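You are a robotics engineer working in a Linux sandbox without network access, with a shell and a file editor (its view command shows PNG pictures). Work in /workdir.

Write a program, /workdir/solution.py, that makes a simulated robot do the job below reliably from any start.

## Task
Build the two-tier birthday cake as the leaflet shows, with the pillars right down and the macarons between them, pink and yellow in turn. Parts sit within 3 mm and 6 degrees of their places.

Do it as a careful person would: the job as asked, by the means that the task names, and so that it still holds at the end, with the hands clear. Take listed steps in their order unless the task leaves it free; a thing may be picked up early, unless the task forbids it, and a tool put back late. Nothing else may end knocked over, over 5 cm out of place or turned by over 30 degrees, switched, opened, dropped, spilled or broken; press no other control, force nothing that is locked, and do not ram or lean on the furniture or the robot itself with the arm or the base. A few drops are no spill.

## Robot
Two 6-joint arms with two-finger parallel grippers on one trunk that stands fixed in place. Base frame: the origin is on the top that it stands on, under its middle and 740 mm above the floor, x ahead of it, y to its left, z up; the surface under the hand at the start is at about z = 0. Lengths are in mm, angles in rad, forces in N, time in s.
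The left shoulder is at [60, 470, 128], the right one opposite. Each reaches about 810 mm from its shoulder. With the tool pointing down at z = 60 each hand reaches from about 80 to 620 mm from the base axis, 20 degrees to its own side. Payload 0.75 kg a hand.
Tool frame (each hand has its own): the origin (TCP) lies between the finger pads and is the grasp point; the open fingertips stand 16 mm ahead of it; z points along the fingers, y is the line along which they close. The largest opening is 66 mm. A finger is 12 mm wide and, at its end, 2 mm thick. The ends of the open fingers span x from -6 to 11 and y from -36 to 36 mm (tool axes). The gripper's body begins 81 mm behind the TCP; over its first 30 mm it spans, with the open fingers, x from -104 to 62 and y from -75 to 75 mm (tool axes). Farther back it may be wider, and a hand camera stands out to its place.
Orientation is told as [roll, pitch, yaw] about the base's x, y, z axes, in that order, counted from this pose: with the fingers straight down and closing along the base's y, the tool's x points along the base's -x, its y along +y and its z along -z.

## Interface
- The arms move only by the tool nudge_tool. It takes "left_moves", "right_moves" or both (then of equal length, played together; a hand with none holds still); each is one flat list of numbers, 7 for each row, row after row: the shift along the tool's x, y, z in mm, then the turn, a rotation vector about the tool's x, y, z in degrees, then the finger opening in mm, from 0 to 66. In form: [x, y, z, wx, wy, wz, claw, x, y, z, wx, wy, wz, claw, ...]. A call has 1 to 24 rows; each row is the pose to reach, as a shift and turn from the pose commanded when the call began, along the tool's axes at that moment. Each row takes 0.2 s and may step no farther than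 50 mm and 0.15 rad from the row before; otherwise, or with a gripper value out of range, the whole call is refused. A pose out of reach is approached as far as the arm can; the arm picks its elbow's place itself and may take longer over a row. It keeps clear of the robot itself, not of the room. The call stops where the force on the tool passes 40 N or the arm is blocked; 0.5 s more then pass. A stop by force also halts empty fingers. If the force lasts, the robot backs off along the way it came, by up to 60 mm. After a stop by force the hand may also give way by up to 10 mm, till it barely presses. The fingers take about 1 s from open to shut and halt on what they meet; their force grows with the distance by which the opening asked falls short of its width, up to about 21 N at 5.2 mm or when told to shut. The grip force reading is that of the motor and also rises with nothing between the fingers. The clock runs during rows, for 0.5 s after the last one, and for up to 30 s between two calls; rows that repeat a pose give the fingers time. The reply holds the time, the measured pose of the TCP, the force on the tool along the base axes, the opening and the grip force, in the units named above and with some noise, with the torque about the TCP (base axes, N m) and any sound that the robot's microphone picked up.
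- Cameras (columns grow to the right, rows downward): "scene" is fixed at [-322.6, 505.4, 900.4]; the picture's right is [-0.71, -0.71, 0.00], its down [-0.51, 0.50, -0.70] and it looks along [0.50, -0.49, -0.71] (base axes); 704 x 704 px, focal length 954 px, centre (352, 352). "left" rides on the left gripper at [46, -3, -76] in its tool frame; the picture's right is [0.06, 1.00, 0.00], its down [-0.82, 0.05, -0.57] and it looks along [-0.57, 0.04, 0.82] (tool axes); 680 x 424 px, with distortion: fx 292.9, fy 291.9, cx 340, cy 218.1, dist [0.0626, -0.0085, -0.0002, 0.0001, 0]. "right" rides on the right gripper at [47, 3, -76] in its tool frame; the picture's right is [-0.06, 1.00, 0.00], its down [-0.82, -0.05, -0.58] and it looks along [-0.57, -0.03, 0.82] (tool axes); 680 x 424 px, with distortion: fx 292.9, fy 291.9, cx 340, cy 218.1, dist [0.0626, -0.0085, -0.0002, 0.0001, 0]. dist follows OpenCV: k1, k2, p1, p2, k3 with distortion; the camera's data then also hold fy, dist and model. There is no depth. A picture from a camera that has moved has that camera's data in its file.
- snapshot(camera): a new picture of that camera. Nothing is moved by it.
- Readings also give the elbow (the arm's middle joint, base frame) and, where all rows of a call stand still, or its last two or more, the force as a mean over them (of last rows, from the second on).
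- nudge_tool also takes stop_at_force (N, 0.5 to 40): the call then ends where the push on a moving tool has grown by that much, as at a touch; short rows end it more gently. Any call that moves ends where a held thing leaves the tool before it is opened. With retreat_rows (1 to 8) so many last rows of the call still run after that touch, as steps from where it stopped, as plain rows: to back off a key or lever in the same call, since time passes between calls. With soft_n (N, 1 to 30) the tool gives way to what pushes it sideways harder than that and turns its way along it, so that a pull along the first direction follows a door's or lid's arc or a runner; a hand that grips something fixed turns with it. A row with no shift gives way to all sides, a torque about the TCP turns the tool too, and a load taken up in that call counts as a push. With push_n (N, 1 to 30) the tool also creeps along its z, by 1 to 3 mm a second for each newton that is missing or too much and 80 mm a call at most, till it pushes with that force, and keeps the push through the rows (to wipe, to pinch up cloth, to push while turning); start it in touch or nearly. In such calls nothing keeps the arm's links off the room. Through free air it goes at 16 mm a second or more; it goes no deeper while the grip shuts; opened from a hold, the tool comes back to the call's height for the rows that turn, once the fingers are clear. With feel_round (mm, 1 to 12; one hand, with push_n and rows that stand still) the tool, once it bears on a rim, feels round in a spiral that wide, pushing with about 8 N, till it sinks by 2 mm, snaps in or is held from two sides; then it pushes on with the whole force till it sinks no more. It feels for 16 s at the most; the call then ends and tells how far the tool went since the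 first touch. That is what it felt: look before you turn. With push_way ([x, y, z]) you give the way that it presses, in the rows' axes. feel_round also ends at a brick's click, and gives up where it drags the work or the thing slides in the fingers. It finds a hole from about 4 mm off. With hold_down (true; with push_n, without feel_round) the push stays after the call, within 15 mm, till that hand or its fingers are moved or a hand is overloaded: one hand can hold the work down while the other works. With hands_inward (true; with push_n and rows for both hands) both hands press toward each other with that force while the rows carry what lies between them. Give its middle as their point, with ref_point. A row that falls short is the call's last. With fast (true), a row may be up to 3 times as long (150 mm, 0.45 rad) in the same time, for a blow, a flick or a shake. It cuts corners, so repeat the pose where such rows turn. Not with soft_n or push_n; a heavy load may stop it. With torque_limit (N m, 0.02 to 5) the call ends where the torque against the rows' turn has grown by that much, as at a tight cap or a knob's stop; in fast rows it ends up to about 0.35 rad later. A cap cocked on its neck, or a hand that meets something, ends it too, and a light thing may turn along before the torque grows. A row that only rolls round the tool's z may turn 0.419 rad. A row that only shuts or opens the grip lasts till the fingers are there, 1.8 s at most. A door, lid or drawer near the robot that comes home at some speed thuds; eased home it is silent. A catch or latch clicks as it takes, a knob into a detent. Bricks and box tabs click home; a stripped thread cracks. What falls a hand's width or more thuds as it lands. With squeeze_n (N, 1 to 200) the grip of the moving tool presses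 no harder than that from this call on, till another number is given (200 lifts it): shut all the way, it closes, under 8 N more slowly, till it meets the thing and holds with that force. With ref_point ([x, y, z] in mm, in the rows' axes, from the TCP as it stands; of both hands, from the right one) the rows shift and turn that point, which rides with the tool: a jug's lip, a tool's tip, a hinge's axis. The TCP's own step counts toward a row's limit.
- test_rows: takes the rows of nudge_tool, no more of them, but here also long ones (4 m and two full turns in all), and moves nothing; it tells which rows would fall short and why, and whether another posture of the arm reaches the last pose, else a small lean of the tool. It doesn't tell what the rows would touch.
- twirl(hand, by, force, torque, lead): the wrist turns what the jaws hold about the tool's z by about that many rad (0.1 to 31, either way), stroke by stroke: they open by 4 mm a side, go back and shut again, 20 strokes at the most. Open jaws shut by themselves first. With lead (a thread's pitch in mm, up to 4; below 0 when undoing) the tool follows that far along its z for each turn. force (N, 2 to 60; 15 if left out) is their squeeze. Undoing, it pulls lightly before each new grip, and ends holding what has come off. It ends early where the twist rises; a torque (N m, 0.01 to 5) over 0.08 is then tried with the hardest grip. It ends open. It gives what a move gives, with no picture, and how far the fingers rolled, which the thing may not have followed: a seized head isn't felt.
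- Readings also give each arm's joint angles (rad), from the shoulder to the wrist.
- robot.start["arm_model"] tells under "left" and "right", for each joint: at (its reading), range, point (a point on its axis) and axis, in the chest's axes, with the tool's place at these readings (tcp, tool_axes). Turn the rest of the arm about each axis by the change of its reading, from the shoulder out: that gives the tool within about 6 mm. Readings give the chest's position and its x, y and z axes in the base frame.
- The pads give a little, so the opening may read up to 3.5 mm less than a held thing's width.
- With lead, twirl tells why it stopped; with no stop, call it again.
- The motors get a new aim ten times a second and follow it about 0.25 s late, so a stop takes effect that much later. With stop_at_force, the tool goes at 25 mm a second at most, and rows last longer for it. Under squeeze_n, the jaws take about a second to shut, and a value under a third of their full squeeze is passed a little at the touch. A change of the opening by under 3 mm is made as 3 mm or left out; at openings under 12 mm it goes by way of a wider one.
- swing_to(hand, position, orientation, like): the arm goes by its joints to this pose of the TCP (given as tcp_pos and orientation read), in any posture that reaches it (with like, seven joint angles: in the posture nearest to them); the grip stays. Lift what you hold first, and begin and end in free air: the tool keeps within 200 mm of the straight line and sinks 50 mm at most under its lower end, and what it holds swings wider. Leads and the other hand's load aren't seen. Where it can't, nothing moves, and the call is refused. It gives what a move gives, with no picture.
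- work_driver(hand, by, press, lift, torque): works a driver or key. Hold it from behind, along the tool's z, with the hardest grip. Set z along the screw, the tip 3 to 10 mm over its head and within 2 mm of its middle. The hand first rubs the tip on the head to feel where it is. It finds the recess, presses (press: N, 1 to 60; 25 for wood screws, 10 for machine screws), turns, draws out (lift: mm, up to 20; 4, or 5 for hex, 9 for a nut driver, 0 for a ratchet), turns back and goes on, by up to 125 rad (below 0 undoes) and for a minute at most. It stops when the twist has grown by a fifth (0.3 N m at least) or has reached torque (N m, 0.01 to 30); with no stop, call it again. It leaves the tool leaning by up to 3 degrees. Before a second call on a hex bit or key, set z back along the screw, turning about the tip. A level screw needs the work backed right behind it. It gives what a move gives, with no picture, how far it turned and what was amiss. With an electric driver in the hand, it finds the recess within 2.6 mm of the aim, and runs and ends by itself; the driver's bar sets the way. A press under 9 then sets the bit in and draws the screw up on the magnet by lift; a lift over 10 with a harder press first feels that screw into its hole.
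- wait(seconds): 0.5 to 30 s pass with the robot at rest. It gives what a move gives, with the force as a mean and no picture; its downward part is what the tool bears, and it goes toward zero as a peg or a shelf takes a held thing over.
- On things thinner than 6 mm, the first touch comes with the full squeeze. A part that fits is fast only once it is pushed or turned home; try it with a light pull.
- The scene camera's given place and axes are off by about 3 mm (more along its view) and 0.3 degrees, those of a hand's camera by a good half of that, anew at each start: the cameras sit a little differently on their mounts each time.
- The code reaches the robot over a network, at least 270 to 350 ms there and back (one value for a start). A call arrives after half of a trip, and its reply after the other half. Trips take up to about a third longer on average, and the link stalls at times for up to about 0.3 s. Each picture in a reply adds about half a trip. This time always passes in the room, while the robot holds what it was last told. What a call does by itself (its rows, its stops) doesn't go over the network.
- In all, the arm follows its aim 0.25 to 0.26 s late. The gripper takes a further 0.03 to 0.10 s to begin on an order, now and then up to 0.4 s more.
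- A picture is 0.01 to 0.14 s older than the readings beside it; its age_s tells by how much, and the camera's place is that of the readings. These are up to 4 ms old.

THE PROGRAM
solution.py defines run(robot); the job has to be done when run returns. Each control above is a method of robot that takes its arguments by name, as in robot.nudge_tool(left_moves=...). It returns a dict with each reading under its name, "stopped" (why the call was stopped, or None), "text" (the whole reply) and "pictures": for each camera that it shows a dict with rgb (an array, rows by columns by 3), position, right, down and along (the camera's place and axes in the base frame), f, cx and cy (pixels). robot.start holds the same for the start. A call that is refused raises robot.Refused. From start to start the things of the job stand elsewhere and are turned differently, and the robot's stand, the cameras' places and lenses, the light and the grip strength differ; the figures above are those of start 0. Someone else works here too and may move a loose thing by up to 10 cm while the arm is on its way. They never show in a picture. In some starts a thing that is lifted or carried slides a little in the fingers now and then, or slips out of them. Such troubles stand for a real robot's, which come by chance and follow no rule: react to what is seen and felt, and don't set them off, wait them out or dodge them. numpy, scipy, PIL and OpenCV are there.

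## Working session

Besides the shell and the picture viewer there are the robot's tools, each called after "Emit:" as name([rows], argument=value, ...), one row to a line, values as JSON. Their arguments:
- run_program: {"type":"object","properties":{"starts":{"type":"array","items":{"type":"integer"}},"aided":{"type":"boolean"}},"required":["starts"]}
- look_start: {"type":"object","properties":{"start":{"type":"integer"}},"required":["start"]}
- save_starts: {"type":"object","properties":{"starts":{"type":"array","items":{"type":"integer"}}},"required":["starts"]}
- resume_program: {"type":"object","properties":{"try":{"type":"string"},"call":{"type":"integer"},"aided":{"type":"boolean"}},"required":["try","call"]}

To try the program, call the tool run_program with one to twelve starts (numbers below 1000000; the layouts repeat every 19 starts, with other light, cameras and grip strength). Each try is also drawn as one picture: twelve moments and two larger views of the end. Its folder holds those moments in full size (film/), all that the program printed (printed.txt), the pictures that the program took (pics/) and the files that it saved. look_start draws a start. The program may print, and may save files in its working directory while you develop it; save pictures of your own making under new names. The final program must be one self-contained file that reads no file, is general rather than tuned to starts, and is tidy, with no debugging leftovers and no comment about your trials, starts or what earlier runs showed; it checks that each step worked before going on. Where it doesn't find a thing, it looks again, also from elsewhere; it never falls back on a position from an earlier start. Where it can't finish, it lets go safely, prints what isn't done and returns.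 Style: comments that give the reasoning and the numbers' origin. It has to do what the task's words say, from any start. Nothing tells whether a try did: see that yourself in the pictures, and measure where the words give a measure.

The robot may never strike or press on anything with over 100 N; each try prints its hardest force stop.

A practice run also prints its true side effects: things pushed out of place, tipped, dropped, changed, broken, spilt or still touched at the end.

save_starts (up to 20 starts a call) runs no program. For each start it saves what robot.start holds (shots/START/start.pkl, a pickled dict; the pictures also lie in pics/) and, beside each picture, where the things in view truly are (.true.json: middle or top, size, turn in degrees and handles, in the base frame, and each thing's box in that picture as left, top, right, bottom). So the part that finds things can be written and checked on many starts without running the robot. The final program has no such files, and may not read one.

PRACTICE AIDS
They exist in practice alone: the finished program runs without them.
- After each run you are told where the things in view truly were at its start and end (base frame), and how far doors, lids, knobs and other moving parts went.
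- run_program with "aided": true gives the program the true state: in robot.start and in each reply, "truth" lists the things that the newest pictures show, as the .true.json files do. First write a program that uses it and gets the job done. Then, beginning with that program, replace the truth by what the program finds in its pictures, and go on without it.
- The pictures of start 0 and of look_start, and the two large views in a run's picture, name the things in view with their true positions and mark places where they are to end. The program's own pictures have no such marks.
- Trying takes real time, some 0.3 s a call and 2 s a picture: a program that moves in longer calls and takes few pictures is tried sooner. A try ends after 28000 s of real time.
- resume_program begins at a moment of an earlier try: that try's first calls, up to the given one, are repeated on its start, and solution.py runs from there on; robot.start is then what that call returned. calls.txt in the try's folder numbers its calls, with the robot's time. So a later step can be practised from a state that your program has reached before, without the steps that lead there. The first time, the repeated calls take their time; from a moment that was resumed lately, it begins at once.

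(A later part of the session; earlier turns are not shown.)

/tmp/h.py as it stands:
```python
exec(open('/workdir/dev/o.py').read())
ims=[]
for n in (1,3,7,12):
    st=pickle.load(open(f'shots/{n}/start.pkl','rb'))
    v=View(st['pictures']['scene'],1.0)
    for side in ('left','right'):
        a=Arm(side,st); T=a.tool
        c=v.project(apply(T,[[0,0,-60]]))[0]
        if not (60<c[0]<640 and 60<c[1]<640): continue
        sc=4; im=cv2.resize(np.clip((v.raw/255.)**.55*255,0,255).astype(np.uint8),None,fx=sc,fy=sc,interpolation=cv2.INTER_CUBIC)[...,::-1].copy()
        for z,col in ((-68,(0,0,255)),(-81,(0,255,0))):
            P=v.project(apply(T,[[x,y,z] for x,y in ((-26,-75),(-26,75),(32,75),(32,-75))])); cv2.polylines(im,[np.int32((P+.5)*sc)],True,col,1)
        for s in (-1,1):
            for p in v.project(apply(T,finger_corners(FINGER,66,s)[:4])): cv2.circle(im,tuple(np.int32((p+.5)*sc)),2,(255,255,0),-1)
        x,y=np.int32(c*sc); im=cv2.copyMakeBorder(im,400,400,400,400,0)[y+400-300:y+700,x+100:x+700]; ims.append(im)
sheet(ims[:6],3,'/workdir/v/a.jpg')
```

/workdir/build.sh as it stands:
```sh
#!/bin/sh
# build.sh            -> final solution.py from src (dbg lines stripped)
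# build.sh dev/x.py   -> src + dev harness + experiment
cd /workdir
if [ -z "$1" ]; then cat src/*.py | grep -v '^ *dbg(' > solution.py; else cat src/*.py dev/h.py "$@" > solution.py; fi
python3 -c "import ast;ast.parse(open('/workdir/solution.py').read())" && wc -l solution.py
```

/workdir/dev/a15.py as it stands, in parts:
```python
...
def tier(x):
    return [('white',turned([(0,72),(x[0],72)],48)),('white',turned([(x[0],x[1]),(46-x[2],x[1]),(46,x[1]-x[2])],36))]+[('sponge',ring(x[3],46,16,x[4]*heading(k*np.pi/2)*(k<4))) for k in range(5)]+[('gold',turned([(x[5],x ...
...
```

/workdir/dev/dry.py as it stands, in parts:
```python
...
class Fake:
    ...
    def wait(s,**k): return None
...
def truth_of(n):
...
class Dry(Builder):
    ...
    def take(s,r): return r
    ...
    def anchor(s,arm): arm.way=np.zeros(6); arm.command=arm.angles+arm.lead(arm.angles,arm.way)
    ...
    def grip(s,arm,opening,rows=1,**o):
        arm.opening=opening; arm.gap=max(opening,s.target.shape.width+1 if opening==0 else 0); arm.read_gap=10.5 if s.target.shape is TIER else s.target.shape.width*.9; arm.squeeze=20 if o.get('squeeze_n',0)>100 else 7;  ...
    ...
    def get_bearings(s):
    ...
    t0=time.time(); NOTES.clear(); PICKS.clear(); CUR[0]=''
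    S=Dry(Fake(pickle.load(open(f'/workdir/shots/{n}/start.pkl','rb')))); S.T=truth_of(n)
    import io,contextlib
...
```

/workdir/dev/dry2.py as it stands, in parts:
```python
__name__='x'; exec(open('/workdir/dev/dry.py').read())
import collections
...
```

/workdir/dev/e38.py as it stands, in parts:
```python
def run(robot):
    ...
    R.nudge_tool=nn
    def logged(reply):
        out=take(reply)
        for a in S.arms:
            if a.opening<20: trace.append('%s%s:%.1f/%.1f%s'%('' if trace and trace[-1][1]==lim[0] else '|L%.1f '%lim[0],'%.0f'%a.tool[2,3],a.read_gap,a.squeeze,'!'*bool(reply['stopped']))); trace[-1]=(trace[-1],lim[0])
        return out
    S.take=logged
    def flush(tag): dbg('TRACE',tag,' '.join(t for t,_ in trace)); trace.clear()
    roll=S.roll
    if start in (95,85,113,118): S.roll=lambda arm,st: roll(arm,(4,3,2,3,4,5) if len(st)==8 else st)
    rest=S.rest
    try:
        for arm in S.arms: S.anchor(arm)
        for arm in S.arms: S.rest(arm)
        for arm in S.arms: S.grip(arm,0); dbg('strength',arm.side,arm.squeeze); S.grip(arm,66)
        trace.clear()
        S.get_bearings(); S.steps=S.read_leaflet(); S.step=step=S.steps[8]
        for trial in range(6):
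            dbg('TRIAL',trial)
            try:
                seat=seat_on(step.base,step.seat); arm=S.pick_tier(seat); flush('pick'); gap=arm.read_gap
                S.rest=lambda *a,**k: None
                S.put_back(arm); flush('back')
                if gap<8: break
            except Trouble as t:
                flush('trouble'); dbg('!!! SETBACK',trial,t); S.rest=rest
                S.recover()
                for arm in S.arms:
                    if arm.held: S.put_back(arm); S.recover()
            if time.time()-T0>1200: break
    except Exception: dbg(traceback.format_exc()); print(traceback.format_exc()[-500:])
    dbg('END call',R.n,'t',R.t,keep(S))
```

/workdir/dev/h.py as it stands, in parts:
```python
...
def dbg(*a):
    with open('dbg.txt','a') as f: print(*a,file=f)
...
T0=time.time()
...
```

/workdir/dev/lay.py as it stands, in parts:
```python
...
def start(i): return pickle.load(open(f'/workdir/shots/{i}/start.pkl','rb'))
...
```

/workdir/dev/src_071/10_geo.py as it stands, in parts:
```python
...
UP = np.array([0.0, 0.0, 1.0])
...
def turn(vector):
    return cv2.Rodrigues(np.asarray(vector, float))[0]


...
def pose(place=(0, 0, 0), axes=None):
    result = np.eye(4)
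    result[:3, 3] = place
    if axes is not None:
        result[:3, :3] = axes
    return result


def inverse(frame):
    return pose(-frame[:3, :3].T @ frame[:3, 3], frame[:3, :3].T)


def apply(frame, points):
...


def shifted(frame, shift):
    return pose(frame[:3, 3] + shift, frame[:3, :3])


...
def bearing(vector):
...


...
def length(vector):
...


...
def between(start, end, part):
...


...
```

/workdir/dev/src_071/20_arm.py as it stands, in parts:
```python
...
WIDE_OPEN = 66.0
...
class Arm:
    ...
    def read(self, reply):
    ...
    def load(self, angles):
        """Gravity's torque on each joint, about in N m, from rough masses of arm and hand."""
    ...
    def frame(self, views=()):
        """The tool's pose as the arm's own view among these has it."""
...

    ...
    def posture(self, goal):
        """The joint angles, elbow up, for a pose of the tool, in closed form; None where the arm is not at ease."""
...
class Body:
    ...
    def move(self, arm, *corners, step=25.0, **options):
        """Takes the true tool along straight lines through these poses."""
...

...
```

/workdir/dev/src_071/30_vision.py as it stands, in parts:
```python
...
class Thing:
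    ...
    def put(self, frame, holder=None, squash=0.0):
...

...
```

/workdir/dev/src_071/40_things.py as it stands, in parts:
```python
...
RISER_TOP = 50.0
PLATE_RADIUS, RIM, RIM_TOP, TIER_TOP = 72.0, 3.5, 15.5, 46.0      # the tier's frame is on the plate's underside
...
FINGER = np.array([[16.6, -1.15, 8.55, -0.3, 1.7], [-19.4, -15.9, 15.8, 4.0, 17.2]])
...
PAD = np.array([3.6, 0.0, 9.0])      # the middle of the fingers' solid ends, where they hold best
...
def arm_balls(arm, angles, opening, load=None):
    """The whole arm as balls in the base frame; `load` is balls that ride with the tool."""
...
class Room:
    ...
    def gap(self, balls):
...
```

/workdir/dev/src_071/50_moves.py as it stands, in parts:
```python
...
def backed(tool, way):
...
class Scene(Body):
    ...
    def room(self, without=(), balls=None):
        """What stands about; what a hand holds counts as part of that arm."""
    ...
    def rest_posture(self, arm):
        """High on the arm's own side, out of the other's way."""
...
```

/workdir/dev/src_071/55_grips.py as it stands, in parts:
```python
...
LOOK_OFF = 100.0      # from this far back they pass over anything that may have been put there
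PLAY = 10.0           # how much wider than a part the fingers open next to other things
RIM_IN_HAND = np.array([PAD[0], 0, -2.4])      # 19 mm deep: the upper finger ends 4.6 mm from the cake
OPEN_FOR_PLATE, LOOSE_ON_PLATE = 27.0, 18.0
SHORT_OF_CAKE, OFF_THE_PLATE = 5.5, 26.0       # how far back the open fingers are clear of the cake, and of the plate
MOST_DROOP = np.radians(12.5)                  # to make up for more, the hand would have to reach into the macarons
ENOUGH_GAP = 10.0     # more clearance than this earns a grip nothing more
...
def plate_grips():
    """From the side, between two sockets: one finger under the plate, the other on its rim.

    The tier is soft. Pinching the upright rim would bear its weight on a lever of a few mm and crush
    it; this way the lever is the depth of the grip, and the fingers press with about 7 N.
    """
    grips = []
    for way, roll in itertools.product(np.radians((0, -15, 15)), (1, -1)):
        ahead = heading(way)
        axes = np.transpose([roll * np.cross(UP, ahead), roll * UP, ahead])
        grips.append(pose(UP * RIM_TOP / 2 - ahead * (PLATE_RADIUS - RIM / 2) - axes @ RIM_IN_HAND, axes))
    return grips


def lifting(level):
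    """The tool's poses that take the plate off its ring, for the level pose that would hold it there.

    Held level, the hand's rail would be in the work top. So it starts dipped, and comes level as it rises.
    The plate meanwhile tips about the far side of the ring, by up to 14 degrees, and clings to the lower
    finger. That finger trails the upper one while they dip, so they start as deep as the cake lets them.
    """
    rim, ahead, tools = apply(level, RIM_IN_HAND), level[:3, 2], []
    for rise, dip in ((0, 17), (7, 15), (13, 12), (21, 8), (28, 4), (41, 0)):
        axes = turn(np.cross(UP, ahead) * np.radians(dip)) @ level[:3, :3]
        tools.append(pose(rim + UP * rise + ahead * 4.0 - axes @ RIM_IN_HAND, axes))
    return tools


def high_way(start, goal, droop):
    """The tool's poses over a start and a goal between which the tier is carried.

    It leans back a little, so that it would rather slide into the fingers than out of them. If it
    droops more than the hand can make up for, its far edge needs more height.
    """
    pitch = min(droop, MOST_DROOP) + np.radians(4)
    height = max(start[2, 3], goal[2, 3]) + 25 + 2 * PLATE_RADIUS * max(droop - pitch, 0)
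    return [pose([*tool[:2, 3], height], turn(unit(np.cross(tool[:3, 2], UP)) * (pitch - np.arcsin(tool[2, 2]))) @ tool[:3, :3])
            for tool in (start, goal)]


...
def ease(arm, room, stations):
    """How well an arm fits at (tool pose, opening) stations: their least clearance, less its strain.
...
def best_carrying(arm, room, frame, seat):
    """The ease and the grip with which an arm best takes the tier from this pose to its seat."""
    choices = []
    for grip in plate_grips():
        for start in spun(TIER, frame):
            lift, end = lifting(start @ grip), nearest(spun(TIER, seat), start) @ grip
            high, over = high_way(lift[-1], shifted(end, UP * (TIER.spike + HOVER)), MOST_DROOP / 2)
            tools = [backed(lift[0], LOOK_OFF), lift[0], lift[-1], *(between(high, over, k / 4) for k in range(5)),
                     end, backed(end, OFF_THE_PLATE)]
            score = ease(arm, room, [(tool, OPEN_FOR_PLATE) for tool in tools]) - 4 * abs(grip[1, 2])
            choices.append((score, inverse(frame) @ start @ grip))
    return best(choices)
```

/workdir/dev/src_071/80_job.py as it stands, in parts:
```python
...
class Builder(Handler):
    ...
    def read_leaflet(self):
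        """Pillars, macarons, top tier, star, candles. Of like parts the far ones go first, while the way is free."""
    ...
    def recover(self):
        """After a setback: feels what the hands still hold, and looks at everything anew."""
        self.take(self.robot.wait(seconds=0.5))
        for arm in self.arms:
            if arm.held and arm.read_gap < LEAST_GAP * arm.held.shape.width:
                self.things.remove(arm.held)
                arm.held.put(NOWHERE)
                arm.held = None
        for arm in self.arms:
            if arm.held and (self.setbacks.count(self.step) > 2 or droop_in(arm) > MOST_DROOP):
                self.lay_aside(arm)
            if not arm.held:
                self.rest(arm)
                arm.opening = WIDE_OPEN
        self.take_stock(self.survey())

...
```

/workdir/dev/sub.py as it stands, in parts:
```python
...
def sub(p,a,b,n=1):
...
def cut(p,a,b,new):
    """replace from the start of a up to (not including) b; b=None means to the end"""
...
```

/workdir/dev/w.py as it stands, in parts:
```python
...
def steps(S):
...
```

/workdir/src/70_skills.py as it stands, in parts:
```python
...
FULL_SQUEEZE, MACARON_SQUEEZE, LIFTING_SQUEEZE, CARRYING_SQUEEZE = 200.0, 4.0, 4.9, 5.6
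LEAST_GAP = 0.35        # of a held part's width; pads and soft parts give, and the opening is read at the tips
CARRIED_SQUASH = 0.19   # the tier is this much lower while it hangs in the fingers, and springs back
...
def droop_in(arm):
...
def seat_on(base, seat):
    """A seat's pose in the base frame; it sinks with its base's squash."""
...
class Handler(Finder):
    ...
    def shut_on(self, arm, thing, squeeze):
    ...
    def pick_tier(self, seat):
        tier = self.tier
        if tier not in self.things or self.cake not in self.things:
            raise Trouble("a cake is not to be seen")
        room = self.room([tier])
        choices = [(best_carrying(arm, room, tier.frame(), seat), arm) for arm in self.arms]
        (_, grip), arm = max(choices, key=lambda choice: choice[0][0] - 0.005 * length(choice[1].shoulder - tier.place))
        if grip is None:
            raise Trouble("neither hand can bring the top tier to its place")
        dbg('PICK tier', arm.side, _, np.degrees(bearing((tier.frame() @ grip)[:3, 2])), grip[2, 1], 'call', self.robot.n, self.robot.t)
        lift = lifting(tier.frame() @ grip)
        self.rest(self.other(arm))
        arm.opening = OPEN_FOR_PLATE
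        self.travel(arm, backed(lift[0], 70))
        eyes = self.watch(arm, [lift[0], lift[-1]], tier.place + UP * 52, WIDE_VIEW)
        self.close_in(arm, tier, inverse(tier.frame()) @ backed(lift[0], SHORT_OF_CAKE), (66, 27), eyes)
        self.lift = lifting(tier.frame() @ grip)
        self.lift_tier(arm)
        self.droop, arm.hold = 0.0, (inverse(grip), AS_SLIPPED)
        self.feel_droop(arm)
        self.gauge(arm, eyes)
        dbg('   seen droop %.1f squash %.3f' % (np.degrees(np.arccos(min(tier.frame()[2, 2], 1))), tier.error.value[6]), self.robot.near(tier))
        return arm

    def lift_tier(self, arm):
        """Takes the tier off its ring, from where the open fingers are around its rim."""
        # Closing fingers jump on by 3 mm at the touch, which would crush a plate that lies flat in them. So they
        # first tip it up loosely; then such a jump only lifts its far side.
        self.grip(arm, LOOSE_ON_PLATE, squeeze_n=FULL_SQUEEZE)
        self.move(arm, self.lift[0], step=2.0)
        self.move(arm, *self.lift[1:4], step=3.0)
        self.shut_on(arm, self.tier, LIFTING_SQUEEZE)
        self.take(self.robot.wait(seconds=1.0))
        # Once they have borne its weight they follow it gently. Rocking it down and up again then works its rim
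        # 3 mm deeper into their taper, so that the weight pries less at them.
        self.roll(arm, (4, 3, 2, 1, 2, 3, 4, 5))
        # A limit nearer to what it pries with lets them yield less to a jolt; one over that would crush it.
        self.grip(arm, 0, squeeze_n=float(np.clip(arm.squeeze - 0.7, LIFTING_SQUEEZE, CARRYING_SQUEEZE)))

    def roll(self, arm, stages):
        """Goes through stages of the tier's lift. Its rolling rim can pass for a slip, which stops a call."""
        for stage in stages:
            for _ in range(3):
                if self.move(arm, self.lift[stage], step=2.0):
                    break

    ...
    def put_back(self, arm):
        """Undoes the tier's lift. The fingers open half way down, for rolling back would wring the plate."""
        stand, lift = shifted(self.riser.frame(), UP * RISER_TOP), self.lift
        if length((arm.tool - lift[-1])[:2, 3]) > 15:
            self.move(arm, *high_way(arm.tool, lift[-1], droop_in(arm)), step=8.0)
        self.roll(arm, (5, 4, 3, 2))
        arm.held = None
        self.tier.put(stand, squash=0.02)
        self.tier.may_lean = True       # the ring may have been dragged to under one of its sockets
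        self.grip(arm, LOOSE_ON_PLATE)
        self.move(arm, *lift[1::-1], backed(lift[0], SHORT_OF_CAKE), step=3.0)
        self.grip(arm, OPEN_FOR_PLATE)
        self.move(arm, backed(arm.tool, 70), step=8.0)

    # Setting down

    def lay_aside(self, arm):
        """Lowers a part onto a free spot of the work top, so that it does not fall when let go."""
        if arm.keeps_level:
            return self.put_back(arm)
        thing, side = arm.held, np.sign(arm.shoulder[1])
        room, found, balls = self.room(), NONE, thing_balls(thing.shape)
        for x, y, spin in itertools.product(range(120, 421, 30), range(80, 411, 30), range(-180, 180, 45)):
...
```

```bash
cd /workdir; cat > /tmp/ed.py <<'EOF'
exec(open('/workdir/dev/sub.py').read())
cut('55_','RIM_IN_HAND = np.array','MOST_DROOP =','''TIPS = np.array([PAD[0], 0, FINGER[0, 0]])
PLATE_DEPTH = 23.0    # how far the fingers go over the plate's edge; the cake begins at 25.4 mm
LOOSE_ON_PLATE = 18.0
OFF_THE_PLATE = PLATE_DEPTH + 7
''')
sub('55_','''        grips.append(pose(UP * RIM_TOP / 2 - ahead * (PLATE_RADIUS - RIM / 2) - axes @ RIM_IN_HAND, axes))''',
'''        grips.append(pose(UP * RIM_TOP / 2 - ahead * (PLATE_RADIUS - PLATE_DEPTH) - axes @ TIPS, axes))''')
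cut('55_','def lifting(level):','def high_way','''def lifting(level):
    """The tool's poses that take the plate off its ring, for the level pose that would hold it there.

    Only wide open is the hand high enough to come in nearly level with its rail off the work top. As the fingers
    close, the lower one tips the plate about the far side of the ring, by 12 degrees, and the upper one comes down
    beside the cake. They pinch it while they point nearly along it, and come level as they rise.
    """
    ahead, down, tools = level[:3, 2], -np.sign(level[2, 1]), []
    underside = apply(level, TIPS) - UP * RIM_TOP / 2
    # The lower fingertip's rise and advance, the fingers' dip and their opening.
    for rise, advance, dip, opening in ((-4.5, 0, 4, WIDE_OPEN), (19, 2, PINCH_DIP, 13), (26, 2, 4, 13), (39, 2, 0, 12)):
        axes = turn(np.cross(UP, ahead) * np.radians(dip)) @ level[:3, :3]
        tools.append(pose(underside + UP * rise + ahead * advance - axes @ (TIPS + [0, down * opening / 2, 0]), axes))
    return tools


''')
sub('55_','LOOSE_ON_PLATE = 18.0\n','LOOSE_ON_PLATE = 18.0\nPINCH_DIP = 8\n')
sub('55_','''            tools = [backed(lift[0], LOOK_OFF), lift[0], lift[-1], *(between(high, over, k / 4) for k in range(5)),
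                     end, backed(end, OFF_THE_PLATE)]
            score = ease(arm, room, [(tool, OPEN_FOR_PLATE) for tool in tools]) - 4 * abs(grip[1, 2])
''','''            carrying = [lift[1], lift[-1], *(between(high, over, k / 4) for k in range(5)), end, backed(end, OFF_THE_PLATE)]
            stations = [(backed(lift[0], way), WIDE_OPEN) for way in (LOOK_OFF, 0)] + [(tool, RIM_TOP + PLAY) for tool in carrying]
            score = ease(arm, room, stations) - 4 * abs(grip[1, 2])
''')
sub('70_','arm.opening = OPEN_FOR_PLATE\n        self.travel','arm.opening = WIDE_OPEN\n        self.travel')
sub('70_','inverse(tier.frame()) @ backed(lift[0], SHORT_OF_CAKE), (66, 27), eyes)','inverse(tier.frame()) @ lift[0], (70, OFF_THE_PLATE), eyes)')
cut('70_','    def lift_tier(self, arm):','    def roll(self','''    def lift_tier(self, arm):
        """Takes the tier off its ring, from where the open fingers are around it."""
        # Closing fingers jump on by 3 mm at the touch, which would crush a plate that lies flat in them. So they
        # first tip it up loosely; then such a jump only lifts its far side.
        self.grip(arm, LOOSE_ON_PLATE, squeeze_n=NARROW_SQUEEZE)
        self.move(arm, self.lift[1], step=3.0)
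        self.shut_on(arm, self.tier, LIFTING_SQUEEZE)
        self.take(self.robot.wait(seconds=1.0))
        self.roll(arm, (2, 3))
        # A limit nearer to what it pries with lets them yield less to a jolt; one over that would crush it.
        self.grip(arm, 0, squeeze_n=float(np.clip(arm.squeeze - 0.7, LIFTING_SQUEEZE, CARRYING_SQUEEZE)))

''')
sub('70_','LEAST_GAP = 0.35 ','NARROW_SQUEEZE = 4.9\nLEAST_GAP = 0.35 ')
cut('70_','        """Undoes the tier\'s lift.','    # Setting down','''        """Undoes the tier's lift."""
        stand, lift = shifted(self.riser.frame(), UP * RISER_TOP), self.lift
        if length((arm.tool - lift[-1])[:2, 3]) > 15:
            self.move(arm, *high_way(arm.tool, lift[-1], droop_in(arm)), step=8.0)
        self.roll(arm, (3, 2, 1))
        arm.held = None
        self.tier.put(stand, squash=0.02)
        self.tier.may_lean = True       # the ring may have been dragged to under one of its sockets
        self.grip(arm, LOOSE_ON_PLATE)
        self.move(arm, lift[0], step=3.0)
        self.grip(arm, WIDE_OPEN)
        self.move(arm, backed(arm.tool, 70), step=8.0)

''')
EOF
cat dev/sub.py; python3 /tmp/ed.py; grep -n 'NARROW\|PINCH_DIP' src/*.py | cut -c1-140; sed -n 40,90p dev/dry.py
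```

```text
import glob
def _p(p): return '/workdir/'+p if '/' in p else glob.glob('/workdir/src/'+p+'*')[0]
def sub(p,a,b,n=1):
    p=_p(p); s=open(p).read(); assert s.count(a)>=1,(p,a); open(p,'w').write(s.replace(a,b) if n==0 else s.replace(a,b,n))
def cut(p,a,b,new):
    """replace from the start of a up to (not including) b; b=None means to the end"""
    p=_p(p); s=open(p).read(); i=s.index(a); j=len(s) if b is None else s.index(b,i); open(p,'w').write(s[:i]+new+s[j:])
src/55_grips.py:12:PINCH_DIP = 8
src/55_grips.py:65:    for rise, advance, dip, opening in ((-4.5, 0, 4, WIDE_OPEN), (19, 2, PINCH_DIP, 13), (26, 2, 4, 13), (39, 2, 0, 12)):
src/70_skills.py:13:NARROW_SQUEEZE = 4.9
src/70_skills.py:222:        self.grip(arm, LOOSE_ON_PLATE, squeeze_n=NARROW_SQUEEZE)
    def follow(s,arm,legs,**o):
        qs=np.vstack([arm.paced(*l) for l in legs]); s.rows+=len(qs)+4; s.robot.n+=1; s.robot.t=round(s.rows*.2)
        arm.gap=max(arm.opening,arm.held.shape.width+1 if arm.held else 0)
        room=s.room([t for t in s.things if t is s.target or (t is s.riser and s.target is s.tier)],balls=coarse(s.balls(s.other(arm))) if not s.meeting else None)
        for q in qs:
            b=arm_balls(arm,q,arm.gap); g=room.gap(b[(b[:,3]>1.5)|(b[:,2]>9)])
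            if arm is s.left: s.elbow=max(s.elbow,arm.chain(q)[1][2][1])
            if g<s.worst:
                s.worst=g; s.where=CUR[0]+sys._getframe(2).f_code.co_name
                b=b[(b[:,3]>1.5)|(b[:,2]>9)]; k=room.gaps(b).argmin(); dd=room.distances(b[k:k+1,:3])[:,0]
                s.where+='(%s %s op%.0f)'%(room.owners[dd.argmin()].shape.name if dd.min()<b[k,2] else 'top',apply(inverse(arm.truly(q)[0]),b[k,:3]).round(),arm.gap)
        arm.angles=qs[-1]; return True
    target=None; meeting=False; where=''
    def grip(s,arm,opening,rows=1,**o):
        arm.opening=opening; arm.gap=max(opening,s.target.shape.width+1 if opening==0 else 0); arm.read_gap=10.5 if s.target.shape is TIER else s.target.shape.width*.9; arm.squeeze=20 if o.get('squeeze_n',0)>100 else 7; s.rows+=9
    def look(s,arm,worker=None):
        s.rows+=2
        class V: pass
        v=V(); v.arm=arm; v.tool=arm.tool; v.error=V(); v.error.cov=np.eye(6); return v
    def match(s,*a,**k): return None
    def measure(s,*a,**k): return None
    def gauge(s,arm,eyes,others=()):
        s.rows+=2*len(eyes); return None
    def pick(s,arm,thing,tool): s.target=thing; return super().pick(arm,thing,tool)
    def pick_tier(s,seat): s.target=s.tier; return super().pick_tier(seat)
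    def take_stock(s,views): pass
    def get_bearings(s):
        s.survey(); T=s.T
        fr=lambda t,z=0,per=2*np.pi: pose([*t['centre'][:2],z],about_z(wrap(np.radians(t['yaw']),per)))
        s.cake.put(fr(T['large blue cake'][0],0,np.pi/2)); s.tier.put(fr(T['small white cake'][0],50,np.pi/2)); s.riser.put(fr(T['small white cake'][0]))
        used=set()
        for t in s.stock:
            if t.shape in BLOCKS:
                rods=T['white cake pillar' if t.shape is PILLAR_BLOCK else 'red candle']; P=np.array([r['centre'][:2] for r in rods],float)
                d=P[cdist(P,P).argmax()//len(P)]-P[cdist(P,P).argmax()%len(P)]
                t.put(pose([*P.mean(0),0],about_z(bearing(d))))
            elif t.shape is LEAFLET:
                u=T.get('cake leaflet',[{'centre':s.cake.place+[260,0,0],'yaw':-90}])[0]; A=about_z(np.radians(u['yaw']+90)); t.put(pose(np.r_[u['centre'][:2],0]-A[:,0]*90,A))
                if s.T['n'] in LEAF: t.put(pose([*LEAF[s.T['n']],0],A))
            elif t.shape is STAR:
                u=T['gold star topper'][0]; A=about_z(np.radians(u['yaw']))@turn([np.radians(92),0,0]); t.put(pose(np.array(u['centre'])-A[:,2]*58,A))
            elif t.shape in MACARONS.values():
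                L=[u for u in T.get(t.shape.name,[]) if id(u) not in used] or [{'centre':[150,-330,0],'yaw':0}]; used.add(id(L[0])); t.put(fr(L[0]))
        s.things+=s.stock+[s.riser]
        slants = (0, 0.8), (-1.2, 0.6), (1.2, 0.6), (0, 0.3), (0.6, 0.5), (-0.6, 1.0)
        k=len(s.circle(s.cake.place + UP * (CAKE_TOP + 5), slants, (230, 280)))
        if k<12: NOTES.append('circle%d'%k)
SETBACKS=3
if __name__=='__main__':
  for n in [int(a) for a in sys.argv[1:]] or range(19):
    t0=time.time(); NOTES.clear(); PICKS.clear(); CUR[0]=''
```

```bash
cd /workdir; sed -n 90,110p dev/dry.py; cat dev/o.py | head -30; cat > dev/dry7.py <<'EOF'
exec(open('/workdir/dev/dry.py').read().split("if __name__")[0])
for n in [int(a) for a in sys.argv[1:]] or range(19):
    st=pickle.load(open(f'/workdir/shots/{n}/start.pkl','rb')); S=Dry(Fake(st)); S.T=truth_of(n)
    S.survey=lambda: None; S.circle=lambda *a: []
    for a in S.arms: a.angles=S.rest_posture(a); S.anchor(a)
    S.get_bearings(); S.steps=S.read_leaflet()
    for stp in S.steps[:8]:
        t=next(t for t in S.things if t.shape is stp.shape and t.holder is not S.cake); t.put(seat_on(S.cake,stp.seat),S.cake)
    seat=seat_on(S.cake,S.steps[8].seat); room=S.room([S.tier]); out=[]
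    for arm in S.arms:
        sc,g=best_carrying(arm,room,S.tier.frame(),seat)
        if g is not None:
            L=lifting(S.tier.frame()@g); gaps=[room.gap(arm_balls(arm,arm.posture(t),o)) for t,o in ((backed(L[0],100),66),(L[0],66),(L[1],18),(L[2],13))]
            out.append('%s %.1f way %.0f roll %.0f gaps %s'%(arm.side,sc,np.degrees(bearing((S.tier.frame()@g)[:3,2])),g[2,1],np.round(gaps,1)))
    print(n,out,flush=True)
EOF
time python3 dev/dry7.py
```

```text
    t0=time.time(); NOTES.clear(); PICKS.clear(); CUR[0]=''
    S=Dry(Fake(pickle.load(open(f'/workdir/shots/{n}/start.pkl','rb')))); S.T=truth_of(n)
    import io,contextlib
    with contextlib.redirect_stdout(sys.stdout if VERB else io.StringIO()): S.build(); S.leave()
    print(n,'done',sum(s.done for s in S.steps),'t',S.robot.t,'cpu %.0f'%(time.time()-t0),'gap %.1f'%S.worst,S.where,'elbow %.0f'%S.elbow,' '.join(PICKS),NOTES,flush=True)
exec(open('/workdir/dev/dv.py').read()); fit=_fit
exec(open('/workdir/dev/w.py').read())
STARTS=(19,21,23,24,25,28,29,30,33,34,36,37)
dbg=print
def quiet():
    global dbg; dbg=lambda *a:None
def getsv(n):
    D=load(f'/workdir/runs/030_start{n}/sv.pkl')
    for v in D['views']+D['close']: v.balance(1.0)
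    return D
def prep(n):
    D=getsv(n); V=D['views']; S=D['S']
    for arm in S.arms:
        own=[v for v in V if v.arm is arm]; g=CELLS[50:190:4,90:350:4]
        arm.gain=128/np.median(np.vstack([v.sample(v.project(g))[v.shows(v.project(g))] for v in own]),0)
        for v in V+D['close']:
            if v.arm is arm: v.balance(arm.gain)
    return D,V,S
def fingers(v):
    arm=v.arm; b=v.blocked.copy(); v.blocked[:]=0
    ends = Shape("fingers", [("black", finger_corners(FINGER, v.gap, side)) for side in (-1, 1)], [])
    f = Thing(ends, arm.tool, arm).doubt([0.3, 0.05, 0.3, 0, 0, 0], arm.tool[:3, :3])
    a=agreement(_fit([v], [f], (10, 6, 3, 2), [arm.calibration]), f); v.blocked=b; return a
def upgrade(S,views=()):
    for a in S.arms:
        c=a.calibration
        if len(c.value)==15:
            c.value=np.insert(c.value,9,[0,0]); c.cov=np.insert(np.insert(c.cov,[9,9],0,0),[9,9],0,1); c.cov[9,9]=c.cov[10,10]=1; c.expected=c.value.copy()
    for t in S.stock+[S.riser]+S.things:
        if not hasattr(t.error,'expected'): t.error.expected=t.error.value.copy()
0 ['right 3.0 way -1 roll -1 gaps [15.   8.  12.8 12. ]']
1 ['right 5.9 way 78 roll 1 gaps [14.9  8.  12.8 12. ]']
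2 ['right 6.2 way 70 roll 1 gaps [15.   8.1 12.9 12.1]']
3 ['right 5.4 way -17 roll -1 gaps [10.4  8.  12.9 12.1]']
4 ['right 6.3 way 109 roll 1 gaps [14.9  7.9 12.8 12. ]']
5 ['right 6.2 way 87 roll 1 gaps [15.   8.1 12.9 12.1]']
6 ['right 6.2 way 84 roll 1 gaps [14.9  7.9 12.7 12. ]']
7 ['right 6.3 way 110 roll 1 gaps [15.   8.  12.9 12.1]']
8 ['right 5.3 way -8 roll -1 gaps [15.   8.  12.9 12.1]']
9 ['left 5.7 way -37 roll 1 gaps [15.1  8.1 13.  12.2]', 'right 6.0 way -37 roll 1 gaps [15.1  8.1 13.  12.2]']
10 ['right 6.2 way 82 roll 1 gaps [15.1  8.1 12.9 12.1]']
11 ['right 6.3 way 114 roll 1 gaps [15.   8.  12.8 12.1]']
12 ['right 6.3 way 91 roll 1 gaps [15.1  8.1 12.9 12.1]']
13 ['right 6.3 way 83 roll 1 gaps [15.1  8.1 12.9 12.1]']
14 ['right -4.8 way 81 roll 1 gaps [15.1  4.2  5.   4.8]']
15 ['right 6.3 way 102 roll 1 gaps [15.1  8.1 12.9 12.1]']
16 ['right 5.6 way 86 roll 1 gaps [15.1  8.1 13.  12.2]']
17 ['right 6.0 way 77 roll 1 gaps [15.   8.  12.8 12. ]']
18 ['right 5.5 way 102 roll 1 gaps [15.1  8.1 12.9 12.1]']
real	0m4.018s
user	0m3.062s
sys	0m0.390s
```

```bash
cd /workdir; python3 - <<'EOF'
s=open('dev/e38.py').read()
s=s.replace("""    roll=S.roll
    if start in (95,85,113,118): S.roll=lambda arm,st: roll(arm,(4,3,2,3,4,5) if len(st)==8 else st)
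""","""    G=globals(); exec(open('/workdir/dev/arg.txt').read(),G,{'start':start,'G':G})
""")
s=s.replace("for trial in range(6):\n            dbg('TRIAL',trial)","for trial in range(TRIALS):\n            dbg('TRIAL',trial); G.update(VARIANT(start,trial)); G['OFF_THE_PLATE']=PLATE_DEPTH+7")
s=s.replace("flush('pick'); gap=arm.read_gap","t=R.truth['small white cake'][0]; flush('pick %s t%d'%('/'.join('%g'%v for v in VARIANT(start,trial).values()),t['tilt'])); gap=arm.read_gap")
s=s.replace("if time.time()-T0>1200: break","if time.time()-T0>LIMIT: break")
s=s.replace("    except Exception: dbg(traceback.format_exc())","        S.rest=rest; S.recover(); dbg('TRACE squash %.3f'%S.tier.error.value[6])\n    except Exception: dbg(traceback.format_exc())")
open('dev/e39.py','w').write(s)
EOF
cat > dev/arg.txt <<'EOF'
G['TRIALS']=4; G['LIMIT']=700
G['VARIANT']=lambda start,trial: dict(PLATE_DEPTH=(23.,24.5)[trial%2], LIFTING_SQUEEZE=4.9 if start%2 else 4.4, NARROW_SQUEEZE=(4.9,200.)[trial//2%2], PINCH_DIP=8)
EOF
./build.sh dev/e39.py
```

```text
2337 solution.py
```

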